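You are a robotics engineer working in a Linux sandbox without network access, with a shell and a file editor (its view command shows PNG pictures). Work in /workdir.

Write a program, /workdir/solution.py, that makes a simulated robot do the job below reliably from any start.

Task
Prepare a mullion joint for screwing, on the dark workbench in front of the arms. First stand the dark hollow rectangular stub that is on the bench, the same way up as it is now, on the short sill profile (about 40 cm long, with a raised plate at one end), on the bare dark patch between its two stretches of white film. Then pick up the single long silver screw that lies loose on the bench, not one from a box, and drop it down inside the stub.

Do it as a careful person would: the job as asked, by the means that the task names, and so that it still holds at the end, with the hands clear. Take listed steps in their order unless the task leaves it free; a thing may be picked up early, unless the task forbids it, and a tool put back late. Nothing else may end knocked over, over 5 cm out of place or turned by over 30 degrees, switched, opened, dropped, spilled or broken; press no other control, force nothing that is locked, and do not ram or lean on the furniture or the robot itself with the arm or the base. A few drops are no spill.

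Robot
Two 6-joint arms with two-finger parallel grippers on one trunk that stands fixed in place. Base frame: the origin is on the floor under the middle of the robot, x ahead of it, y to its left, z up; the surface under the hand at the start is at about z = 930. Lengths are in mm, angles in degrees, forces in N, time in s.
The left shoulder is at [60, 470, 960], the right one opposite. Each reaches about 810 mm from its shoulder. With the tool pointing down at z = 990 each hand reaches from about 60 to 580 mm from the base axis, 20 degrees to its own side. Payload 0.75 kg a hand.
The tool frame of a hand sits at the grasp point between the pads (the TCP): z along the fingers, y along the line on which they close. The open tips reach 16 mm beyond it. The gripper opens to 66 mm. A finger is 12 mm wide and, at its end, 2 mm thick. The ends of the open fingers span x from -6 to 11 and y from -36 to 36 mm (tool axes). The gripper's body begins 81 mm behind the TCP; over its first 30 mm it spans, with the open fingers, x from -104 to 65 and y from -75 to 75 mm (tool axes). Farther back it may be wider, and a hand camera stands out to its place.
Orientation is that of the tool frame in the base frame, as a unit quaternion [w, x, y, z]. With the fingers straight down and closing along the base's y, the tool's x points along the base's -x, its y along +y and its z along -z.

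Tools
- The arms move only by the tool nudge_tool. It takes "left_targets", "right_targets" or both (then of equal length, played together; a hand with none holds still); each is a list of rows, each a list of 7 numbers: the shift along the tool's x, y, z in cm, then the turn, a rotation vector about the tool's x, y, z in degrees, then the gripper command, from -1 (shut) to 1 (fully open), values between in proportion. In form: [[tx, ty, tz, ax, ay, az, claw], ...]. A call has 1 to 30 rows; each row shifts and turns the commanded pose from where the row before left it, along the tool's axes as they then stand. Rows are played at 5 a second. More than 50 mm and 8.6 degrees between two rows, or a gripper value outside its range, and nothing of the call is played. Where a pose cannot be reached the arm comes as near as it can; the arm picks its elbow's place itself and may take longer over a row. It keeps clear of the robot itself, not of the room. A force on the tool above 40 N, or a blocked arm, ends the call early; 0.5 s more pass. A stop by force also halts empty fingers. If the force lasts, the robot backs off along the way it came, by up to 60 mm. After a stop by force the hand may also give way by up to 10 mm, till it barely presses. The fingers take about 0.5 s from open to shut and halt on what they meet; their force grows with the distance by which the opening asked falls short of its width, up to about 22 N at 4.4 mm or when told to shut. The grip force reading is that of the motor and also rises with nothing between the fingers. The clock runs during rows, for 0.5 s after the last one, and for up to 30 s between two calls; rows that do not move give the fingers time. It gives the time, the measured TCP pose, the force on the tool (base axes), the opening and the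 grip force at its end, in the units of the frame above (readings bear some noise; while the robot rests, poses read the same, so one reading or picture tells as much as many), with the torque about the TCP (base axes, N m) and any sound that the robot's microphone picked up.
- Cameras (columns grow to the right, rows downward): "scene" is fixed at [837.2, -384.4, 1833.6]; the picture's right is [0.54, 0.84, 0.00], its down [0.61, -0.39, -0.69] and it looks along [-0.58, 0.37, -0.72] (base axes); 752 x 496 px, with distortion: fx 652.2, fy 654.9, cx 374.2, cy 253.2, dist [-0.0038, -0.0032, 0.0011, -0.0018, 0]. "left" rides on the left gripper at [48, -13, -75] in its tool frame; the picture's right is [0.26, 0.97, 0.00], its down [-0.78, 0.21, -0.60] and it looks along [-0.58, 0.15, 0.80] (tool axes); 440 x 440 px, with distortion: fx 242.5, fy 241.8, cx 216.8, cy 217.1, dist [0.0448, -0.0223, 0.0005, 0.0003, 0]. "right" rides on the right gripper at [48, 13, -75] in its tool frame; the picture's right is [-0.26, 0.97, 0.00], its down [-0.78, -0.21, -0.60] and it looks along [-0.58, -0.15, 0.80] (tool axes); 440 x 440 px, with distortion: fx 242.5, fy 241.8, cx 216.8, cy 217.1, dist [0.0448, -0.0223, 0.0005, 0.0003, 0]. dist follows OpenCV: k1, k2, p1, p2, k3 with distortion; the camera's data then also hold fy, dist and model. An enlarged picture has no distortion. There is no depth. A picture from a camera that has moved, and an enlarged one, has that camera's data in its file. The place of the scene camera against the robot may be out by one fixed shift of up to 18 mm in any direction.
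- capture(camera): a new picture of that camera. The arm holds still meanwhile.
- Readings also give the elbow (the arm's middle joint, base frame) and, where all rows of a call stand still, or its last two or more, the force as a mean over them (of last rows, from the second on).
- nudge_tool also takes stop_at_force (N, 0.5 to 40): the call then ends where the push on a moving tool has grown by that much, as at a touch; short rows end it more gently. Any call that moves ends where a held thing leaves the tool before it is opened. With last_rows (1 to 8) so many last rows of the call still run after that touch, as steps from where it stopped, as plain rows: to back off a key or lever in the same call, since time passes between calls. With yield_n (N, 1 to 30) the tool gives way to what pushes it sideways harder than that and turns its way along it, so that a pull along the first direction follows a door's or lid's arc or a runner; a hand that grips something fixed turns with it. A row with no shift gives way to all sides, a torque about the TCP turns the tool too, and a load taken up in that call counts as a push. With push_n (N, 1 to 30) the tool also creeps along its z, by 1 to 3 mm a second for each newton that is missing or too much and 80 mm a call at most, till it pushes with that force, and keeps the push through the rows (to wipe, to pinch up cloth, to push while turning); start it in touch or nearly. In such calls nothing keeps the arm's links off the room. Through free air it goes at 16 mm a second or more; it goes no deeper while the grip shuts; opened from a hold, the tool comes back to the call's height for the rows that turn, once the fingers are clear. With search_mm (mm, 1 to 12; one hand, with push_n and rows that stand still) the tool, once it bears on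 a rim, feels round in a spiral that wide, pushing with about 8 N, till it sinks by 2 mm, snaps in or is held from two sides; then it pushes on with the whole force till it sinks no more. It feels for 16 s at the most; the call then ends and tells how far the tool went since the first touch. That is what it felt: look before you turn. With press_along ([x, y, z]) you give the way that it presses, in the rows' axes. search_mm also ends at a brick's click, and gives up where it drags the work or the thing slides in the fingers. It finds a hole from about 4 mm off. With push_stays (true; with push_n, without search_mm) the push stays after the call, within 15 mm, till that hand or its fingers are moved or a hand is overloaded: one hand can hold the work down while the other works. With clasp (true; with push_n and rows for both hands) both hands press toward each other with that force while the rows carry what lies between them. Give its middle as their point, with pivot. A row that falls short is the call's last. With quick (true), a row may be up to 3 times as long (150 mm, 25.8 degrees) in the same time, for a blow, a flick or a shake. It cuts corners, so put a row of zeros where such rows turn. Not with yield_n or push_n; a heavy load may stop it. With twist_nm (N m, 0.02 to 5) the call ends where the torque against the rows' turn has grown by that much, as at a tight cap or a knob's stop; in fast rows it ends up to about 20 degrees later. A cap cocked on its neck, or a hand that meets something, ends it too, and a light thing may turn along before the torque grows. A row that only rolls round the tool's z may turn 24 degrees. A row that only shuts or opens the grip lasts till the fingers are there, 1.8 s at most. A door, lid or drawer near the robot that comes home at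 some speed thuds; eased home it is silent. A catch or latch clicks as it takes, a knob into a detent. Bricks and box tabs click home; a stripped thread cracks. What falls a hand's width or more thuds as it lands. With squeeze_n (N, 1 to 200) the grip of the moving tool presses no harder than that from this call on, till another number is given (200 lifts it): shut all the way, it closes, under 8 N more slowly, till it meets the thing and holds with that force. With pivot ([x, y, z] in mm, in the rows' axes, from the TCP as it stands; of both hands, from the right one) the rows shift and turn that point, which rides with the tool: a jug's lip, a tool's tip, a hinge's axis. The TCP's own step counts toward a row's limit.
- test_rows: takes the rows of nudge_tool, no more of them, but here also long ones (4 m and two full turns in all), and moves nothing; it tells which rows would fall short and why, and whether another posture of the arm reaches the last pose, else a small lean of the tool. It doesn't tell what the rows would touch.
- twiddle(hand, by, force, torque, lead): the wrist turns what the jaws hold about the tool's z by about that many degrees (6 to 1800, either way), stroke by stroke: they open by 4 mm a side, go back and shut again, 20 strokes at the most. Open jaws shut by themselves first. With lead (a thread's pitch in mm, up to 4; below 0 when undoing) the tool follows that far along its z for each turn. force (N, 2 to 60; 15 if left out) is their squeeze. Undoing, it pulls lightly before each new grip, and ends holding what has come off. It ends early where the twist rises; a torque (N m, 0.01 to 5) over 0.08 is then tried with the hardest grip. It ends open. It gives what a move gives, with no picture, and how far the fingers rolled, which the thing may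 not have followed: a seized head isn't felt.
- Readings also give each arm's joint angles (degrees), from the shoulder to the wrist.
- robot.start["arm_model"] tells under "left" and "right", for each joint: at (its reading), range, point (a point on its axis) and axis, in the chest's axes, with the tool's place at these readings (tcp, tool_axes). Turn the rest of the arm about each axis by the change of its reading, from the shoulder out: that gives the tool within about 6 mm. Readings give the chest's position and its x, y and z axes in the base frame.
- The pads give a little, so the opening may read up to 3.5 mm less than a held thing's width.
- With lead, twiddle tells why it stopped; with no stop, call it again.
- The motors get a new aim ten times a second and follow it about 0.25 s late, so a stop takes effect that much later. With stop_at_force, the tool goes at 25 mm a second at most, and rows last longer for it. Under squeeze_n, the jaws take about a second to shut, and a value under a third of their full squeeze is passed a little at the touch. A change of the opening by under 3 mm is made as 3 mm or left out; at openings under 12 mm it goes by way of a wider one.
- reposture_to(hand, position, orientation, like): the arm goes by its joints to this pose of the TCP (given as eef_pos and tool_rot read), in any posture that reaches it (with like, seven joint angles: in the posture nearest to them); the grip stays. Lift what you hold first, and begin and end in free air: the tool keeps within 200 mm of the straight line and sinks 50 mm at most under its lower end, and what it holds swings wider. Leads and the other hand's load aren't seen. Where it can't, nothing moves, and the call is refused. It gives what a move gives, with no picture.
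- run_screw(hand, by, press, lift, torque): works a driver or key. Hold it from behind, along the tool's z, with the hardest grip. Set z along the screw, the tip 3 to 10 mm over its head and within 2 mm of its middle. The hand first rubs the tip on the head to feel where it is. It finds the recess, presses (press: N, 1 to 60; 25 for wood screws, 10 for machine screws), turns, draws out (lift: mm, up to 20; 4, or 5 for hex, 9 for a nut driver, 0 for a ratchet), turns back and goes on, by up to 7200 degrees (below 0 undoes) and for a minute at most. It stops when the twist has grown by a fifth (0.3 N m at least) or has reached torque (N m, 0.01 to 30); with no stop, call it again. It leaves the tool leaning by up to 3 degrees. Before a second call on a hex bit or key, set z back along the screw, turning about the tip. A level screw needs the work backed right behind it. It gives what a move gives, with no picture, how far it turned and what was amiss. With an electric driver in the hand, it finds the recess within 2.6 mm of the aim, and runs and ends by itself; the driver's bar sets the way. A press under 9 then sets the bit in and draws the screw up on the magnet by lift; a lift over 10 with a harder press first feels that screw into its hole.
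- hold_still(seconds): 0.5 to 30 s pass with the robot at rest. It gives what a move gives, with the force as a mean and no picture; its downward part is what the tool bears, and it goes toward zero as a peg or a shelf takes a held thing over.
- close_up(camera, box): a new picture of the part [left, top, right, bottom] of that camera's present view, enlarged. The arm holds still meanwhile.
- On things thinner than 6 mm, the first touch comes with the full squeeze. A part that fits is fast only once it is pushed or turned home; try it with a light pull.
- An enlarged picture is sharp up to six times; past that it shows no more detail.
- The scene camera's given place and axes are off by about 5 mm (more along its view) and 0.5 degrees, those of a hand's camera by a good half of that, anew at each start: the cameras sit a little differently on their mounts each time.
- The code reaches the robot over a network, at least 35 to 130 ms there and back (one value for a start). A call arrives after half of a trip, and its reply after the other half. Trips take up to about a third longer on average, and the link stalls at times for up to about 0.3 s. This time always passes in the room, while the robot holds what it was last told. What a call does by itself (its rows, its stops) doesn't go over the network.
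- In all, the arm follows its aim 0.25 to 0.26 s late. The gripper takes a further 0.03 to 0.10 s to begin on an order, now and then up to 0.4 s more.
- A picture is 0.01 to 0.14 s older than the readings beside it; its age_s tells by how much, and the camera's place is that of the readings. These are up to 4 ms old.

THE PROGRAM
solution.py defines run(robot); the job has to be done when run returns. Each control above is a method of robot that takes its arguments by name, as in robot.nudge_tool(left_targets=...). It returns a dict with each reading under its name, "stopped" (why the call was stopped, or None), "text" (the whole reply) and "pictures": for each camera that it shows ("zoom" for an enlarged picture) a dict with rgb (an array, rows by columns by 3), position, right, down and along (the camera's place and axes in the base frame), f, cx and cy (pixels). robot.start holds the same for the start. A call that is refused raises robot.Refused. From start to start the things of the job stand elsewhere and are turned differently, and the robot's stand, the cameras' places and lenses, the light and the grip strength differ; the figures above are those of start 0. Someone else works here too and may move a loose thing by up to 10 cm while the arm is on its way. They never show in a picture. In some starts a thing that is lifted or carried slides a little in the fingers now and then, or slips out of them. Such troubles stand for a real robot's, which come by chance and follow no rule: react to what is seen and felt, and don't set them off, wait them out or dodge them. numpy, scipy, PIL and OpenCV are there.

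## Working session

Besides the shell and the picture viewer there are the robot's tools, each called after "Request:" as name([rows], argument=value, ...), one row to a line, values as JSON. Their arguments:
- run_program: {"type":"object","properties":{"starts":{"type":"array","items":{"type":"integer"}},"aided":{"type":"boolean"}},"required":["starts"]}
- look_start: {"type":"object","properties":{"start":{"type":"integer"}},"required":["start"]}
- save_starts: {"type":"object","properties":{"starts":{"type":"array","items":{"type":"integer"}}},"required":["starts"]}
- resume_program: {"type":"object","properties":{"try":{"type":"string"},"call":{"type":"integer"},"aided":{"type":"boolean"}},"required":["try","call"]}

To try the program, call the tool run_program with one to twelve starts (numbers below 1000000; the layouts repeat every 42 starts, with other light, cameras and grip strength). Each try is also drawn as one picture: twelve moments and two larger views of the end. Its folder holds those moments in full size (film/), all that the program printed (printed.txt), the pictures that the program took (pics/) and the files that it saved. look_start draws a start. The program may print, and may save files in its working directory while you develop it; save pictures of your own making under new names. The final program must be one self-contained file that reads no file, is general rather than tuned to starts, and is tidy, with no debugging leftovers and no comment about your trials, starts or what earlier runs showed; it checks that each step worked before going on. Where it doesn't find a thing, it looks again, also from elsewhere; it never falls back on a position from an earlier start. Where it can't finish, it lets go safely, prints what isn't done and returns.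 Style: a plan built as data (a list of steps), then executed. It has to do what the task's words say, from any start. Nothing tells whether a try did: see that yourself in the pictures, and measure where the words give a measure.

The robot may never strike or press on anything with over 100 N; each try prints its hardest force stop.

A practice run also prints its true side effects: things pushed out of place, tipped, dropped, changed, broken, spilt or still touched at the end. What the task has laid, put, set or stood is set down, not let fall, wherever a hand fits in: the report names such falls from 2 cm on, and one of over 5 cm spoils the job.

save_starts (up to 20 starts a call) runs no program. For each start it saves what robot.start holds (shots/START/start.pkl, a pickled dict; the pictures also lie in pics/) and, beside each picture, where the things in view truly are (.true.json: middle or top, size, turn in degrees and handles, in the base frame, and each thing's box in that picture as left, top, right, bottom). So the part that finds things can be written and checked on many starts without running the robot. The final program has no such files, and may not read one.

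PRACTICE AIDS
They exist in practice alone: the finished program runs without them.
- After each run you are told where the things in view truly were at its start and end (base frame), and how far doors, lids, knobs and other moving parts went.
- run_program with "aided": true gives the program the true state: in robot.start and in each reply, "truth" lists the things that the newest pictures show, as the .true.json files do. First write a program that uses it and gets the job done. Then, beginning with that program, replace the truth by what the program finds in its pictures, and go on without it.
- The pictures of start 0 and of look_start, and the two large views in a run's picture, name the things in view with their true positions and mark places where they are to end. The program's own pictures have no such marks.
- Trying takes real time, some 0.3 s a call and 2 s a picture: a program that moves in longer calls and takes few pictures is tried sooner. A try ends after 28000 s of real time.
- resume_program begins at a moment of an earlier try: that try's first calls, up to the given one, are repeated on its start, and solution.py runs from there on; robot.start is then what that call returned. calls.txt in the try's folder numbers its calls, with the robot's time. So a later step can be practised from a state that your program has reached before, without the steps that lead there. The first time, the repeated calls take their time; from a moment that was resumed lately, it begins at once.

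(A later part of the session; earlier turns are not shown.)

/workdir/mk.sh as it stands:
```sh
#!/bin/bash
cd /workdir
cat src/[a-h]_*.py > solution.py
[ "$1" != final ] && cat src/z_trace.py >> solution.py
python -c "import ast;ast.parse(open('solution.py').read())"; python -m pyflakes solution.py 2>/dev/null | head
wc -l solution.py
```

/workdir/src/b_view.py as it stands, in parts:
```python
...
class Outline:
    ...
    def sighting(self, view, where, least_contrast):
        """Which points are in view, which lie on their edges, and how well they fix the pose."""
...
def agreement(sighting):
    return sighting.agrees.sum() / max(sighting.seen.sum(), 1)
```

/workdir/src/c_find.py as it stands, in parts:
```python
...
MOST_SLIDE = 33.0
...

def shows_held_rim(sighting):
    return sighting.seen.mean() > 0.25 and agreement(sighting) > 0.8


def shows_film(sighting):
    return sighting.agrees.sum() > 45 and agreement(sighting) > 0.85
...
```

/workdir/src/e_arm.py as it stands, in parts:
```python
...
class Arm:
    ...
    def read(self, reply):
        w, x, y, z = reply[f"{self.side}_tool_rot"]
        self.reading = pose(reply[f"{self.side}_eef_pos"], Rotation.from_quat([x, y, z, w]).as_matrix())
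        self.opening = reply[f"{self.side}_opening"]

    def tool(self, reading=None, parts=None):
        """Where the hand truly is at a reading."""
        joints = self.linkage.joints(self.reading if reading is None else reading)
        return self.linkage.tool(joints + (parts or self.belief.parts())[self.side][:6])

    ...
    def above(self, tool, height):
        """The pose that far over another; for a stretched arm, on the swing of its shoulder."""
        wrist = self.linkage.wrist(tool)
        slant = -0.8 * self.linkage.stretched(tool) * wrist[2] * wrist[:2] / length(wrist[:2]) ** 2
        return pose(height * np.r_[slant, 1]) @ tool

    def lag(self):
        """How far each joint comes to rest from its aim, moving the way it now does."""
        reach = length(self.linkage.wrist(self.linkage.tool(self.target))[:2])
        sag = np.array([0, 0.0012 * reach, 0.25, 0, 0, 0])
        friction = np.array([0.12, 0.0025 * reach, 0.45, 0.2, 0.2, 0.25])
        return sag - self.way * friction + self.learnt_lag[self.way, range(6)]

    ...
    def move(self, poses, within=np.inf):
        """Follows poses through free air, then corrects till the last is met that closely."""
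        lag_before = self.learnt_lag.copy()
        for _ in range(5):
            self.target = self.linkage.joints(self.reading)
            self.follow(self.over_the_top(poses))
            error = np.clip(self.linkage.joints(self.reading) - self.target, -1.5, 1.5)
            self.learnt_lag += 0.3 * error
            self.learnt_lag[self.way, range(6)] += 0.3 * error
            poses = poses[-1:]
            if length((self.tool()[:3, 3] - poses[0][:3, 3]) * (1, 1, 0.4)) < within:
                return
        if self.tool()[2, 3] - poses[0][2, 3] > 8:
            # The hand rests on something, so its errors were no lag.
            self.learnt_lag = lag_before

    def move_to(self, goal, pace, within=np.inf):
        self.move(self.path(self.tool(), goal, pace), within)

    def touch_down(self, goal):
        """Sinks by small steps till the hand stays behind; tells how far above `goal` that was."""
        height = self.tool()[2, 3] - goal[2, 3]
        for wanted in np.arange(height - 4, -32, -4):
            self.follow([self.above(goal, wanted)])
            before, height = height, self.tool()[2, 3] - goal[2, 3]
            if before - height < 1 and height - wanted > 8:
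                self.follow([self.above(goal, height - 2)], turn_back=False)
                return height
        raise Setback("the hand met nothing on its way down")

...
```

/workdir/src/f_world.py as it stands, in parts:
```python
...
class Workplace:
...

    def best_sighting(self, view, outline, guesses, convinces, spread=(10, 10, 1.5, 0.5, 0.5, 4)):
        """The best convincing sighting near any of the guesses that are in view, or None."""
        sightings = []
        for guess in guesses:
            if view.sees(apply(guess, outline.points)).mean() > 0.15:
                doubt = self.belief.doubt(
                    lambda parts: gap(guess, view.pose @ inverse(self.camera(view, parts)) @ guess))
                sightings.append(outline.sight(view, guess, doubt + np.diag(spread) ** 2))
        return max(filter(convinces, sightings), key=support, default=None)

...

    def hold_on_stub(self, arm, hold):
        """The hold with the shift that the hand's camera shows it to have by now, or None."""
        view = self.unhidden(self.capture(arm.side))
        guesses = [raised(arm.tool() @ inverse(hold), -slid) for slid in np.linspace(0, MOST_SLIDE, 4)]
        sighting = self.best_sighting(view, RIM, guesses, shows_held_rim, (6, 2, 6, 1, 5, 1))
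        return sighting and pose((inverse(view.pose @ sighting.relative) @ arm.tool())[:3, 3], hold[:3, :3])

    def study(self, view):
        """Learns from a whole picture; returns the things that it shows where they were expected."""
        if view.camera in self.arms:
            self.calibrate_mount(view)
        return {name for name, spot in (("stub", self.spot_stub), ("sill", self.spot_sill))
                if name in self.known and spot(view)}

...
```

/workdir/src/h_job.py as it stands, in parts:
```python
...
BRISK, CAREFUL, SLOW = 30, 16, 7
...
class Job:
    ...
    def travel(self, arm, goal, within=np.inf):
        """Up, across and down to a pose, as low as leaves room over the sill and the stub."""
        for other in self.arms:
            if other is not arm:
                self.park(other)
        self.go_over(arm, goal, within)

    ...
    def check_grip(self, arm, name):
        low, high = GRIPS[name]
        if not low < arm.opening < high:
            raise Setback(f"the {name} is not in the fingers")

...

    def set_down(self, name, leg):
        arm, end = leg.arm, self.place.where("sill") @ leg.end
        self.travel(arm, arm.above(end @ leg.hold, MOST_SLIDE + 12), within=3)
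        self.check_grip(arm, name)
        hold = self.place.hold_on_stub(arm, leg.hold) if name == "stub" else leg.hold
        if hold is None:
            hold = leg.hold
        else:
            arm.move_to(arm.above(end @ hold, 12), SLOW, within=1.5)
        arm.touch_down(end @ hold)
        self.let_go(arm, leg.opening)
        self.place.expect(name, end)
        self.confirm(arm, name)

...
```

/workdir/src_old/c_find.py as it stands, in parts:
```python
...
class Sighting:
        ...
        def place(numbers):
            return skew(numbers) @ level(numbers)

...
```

View /workdir/v/held.png

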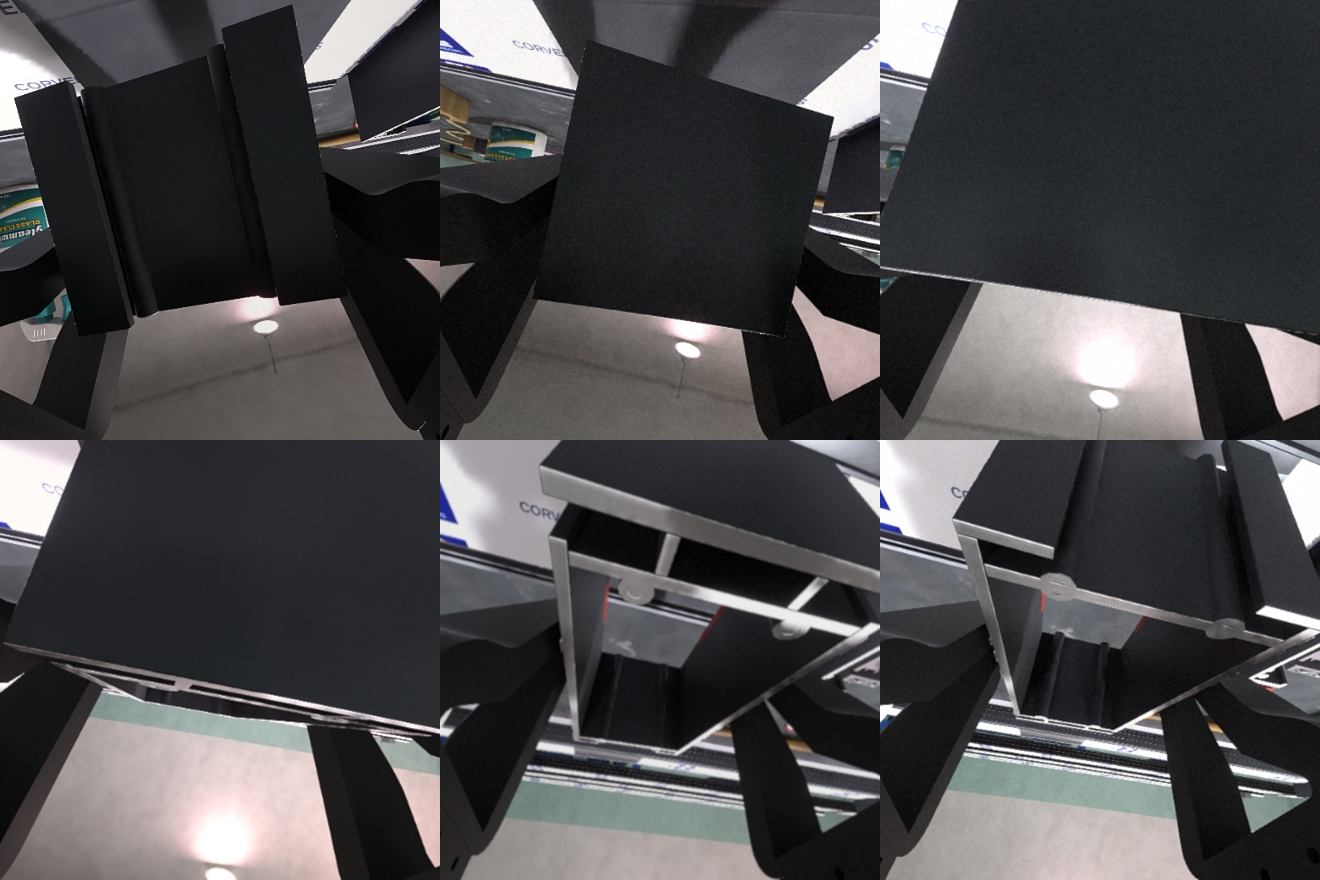

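```bash
cd /workdir && cat > t22.py <<'E'
import re,sys
for d in sys.argv[1:]:
    run=[]
    for l in open(d+'/trace.txt'):
        m=re.search(r'moved \w (\d+) \[\S+ \S+ (\S+) \|.*err \[(.*)\] op',l)
        if m:
            if m[1]!='1': run=[]
            run.append((float(m[2]),float(m[3].split()[2])))
        elif 'touched at' in l:
            print(d[5:],l.split()[-1],' '.join('%.0f/%.0f'%(a[0]-b[0],b[1]) for a,b in zip(run,run[1:-1]))); run=[]
E
python t22.py runs/017_* runs/016_start{30,47,56,58,62}
```

```text
017_start29 0.3 10/-6 1/-3 4/-4 2/-2 6/-4 3/-2 4/-3 4/-3 4/-3 1/1 2/2 1/6 0/10
017_start29 -0.1 4/-1 4/0 2/2 4/1 2/3 0/7 0/11
017_start33 0.6 5/-1 5/-2 5/-3 2/-1 6/-3 3/-2 4/-2 4/-1 5/-2 3/-0 0/3 0/7 0/11
017_start33 -0.1 2/-2 0/-3 -4/2 -0/4 6/2 5/1 5/0 0/4 0/8
017_start33 -1.1 5/-1 4/-1 4/-0 0/3 0/7 0/11
017_start33 1.5 1/1 4/0 4/1 4/0 2/2 0/6 0/10
017_start51 2.0 6/-2 3/-1 4/-2 5/-2 3/-2 5/-3 4/-3 2/-1 3/0 0/4 4/4 -0/8
017_start51 3.1 4/0 1/3 1/6 0/10
017_start54 -0.6 -6/0 5/-1 3/-0 2/1 0/5 2/7 0/11
017_start54 -0.1 6/-2 5/-3 2/-2 0/2 0/6 0/10
017_start58 0.1 -0/-7 -4/-2 3/1 3/2 4/2 -0/7 0/10
017_start58 -0.9 4/-0 4/-1 4/-0 2/2 0/5 0/9
017_start60 0.6 4/0 4/-0 1/2 0/6 0/10
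017_start60 1.3 4/0 4/0 4/0 0/4 0/7 0/11
017_start60 -0.5 2/-1 4/-0 4/0 3/1 0/5 0/9
017_start60 0.6 4/-1 5/-1 4/-1 3/1 1/4 0/8 0/12
016_start30 0.3 2/2 4/2 3/3 1/6 0/10
016_start30 -0.2 5/-1 4/-0 4/-0 1/3 0/7 -0/11
016_start30 -0.6 -2/-1 5/-1 3/-0 3/0 -0/5 0/8
016_start30 0.1 2/-0 4/-0 3/1 5/0 2/2 -0/6 0/10
016_start47 -1.1 5/-1 4/-1 1/2 0/5 0/9
016_start47 2.0 4/-3 -2/-1 -1/1 4/0 3/2 4/1 2/3 0/7 -0/11
016_start56 -0.1 1/3 5/2 2/4 4/4 3/5 5/3 1/6 0/10
016_start56 0.9 6/-2 0/2 0/6 4/6 3/8 0/12
016_start58 5.6 -0/4 2/7 3/8 2/10 0/14
016_start62 0.2 6/-2 2/-1 4/-0 0/4 0/8 0/11
016_start62 0.8 6/-2 3/-1 3/-0 1/3 0/7 0/11
```

```bash
cd /workdir && python - <<'E'
import re
def sub(p,a,b):
    s=open(p).read(); assert s.count(a)==1,(p,a,s.count(a)); open(p,'w').write(s.replace(a,b))
f='src/f_world.py'
sub(f,", convinces, spread=(10, 10, 1.5, 0.5, 0.5, 4)):",", convinces):")
sub(f,"doubt + np.diag(spread) ** 2","doubt + np.diag([10, 10, 1.5, 0.5, 0.5, 4]) ** 2")
s=open(f).read(); a=s.index("    def hold_on_stub"); b=s.index("    def study("); open(f,'w').write(s[:a]+s[b:])
sub('src/c_find.py','''def shows_held_rim(sighting):
    return sighting.seen.mean() > 0.25 and agreement(sighting) > 0.8


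''','')
e='src/e_arm.py'
sub(e,'''        lag_before = self.learnt_lag.copy()
''','')
sub(e,'''        if self.tool()[2, 3] - poses[0][2, 3] > 8:
            # The hand rests on something, so its errors were no lag.
            self.learnt_lag = lag_before
''','')
sub(e,'''        """Sinks by small steps till the hand stays behind; tells how far above `goal` that was."""
''','''        """Sinks by small steps till the hand stays behind; tells how far above `goal` that was.

        A touch that comes early has to be the firmer, since a joint may just have stuck.
        """
''')
sub(e,"height - wanted > 8:","height - wanted > (8 if height < 9 else 12):")
h='src/h_job.py'
sub(h,'''        self.travel(arm, arm.above(end @ leg.hold, MOST_SLIDE + 12), within=3)
        self.check_grip(arm, name)
        hold = self.place.hold_on_stub(arm, leg.hold) if name == "stub" else leg.hold
        if hold is None:
            hold = leg.hold
        else:
            arm.move_to(arm.above(end @ hold, 12), SLOW, within=1.5)
        arm.touch_down(end @ hold)
''','''        self.travel(arm, arm.above(end @ leg.hold, MOST_SLIDE + 12), within=2.5)
        self.check_grip(arm, name)
        arm.touch_down(end @ leg.hold)
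''')
sub(h,'''    def set_down(self, name, leg):
''','''    def set_down(self, name, leg):
        """Feels the way down from where even a thing that has slid in the fingers hangs free."""
''')
z='src/z_trace.py'
s=open(z).read(); s=re.sub(r"hook\(Workplace,'hold_on_stub'.*\n","",s); open(z,'w').write(s)
E
./mk.sh && python -c "import solution" ; rm -f trace.txt
cat > ok.py <<'E'
import sys,pickle,glob,re
import numpy as np
# verdict from the truth in an aided log
for d in sys.argv[1:]:
    L=pickle.load(open(d+'/log.pkl','rb')); T={}
    for k,kw,r in L:
        for t in r.get('truth') or []: T[t['name']]=t
    st,sc,z=T['grey mullion stub'],T['long screw'],T['sill profile top']['top']
    tr=open(d+'/trace.txt').read()
    print(d[5:],'stub',np.subtract(st['centre'],z).tolist(),'yaw',st['yaw'],'tilt',st['tilt'],'screw',np.subtract(sc['centre'],st['centre']).tolist(),'touch',' '.join(re.findall(r'touched at (\S+)',tr)),'rec',tr.count('RECOVER'),'t',L[-1][2]['time_s'])
E
```

```text
1355 solution.py
```

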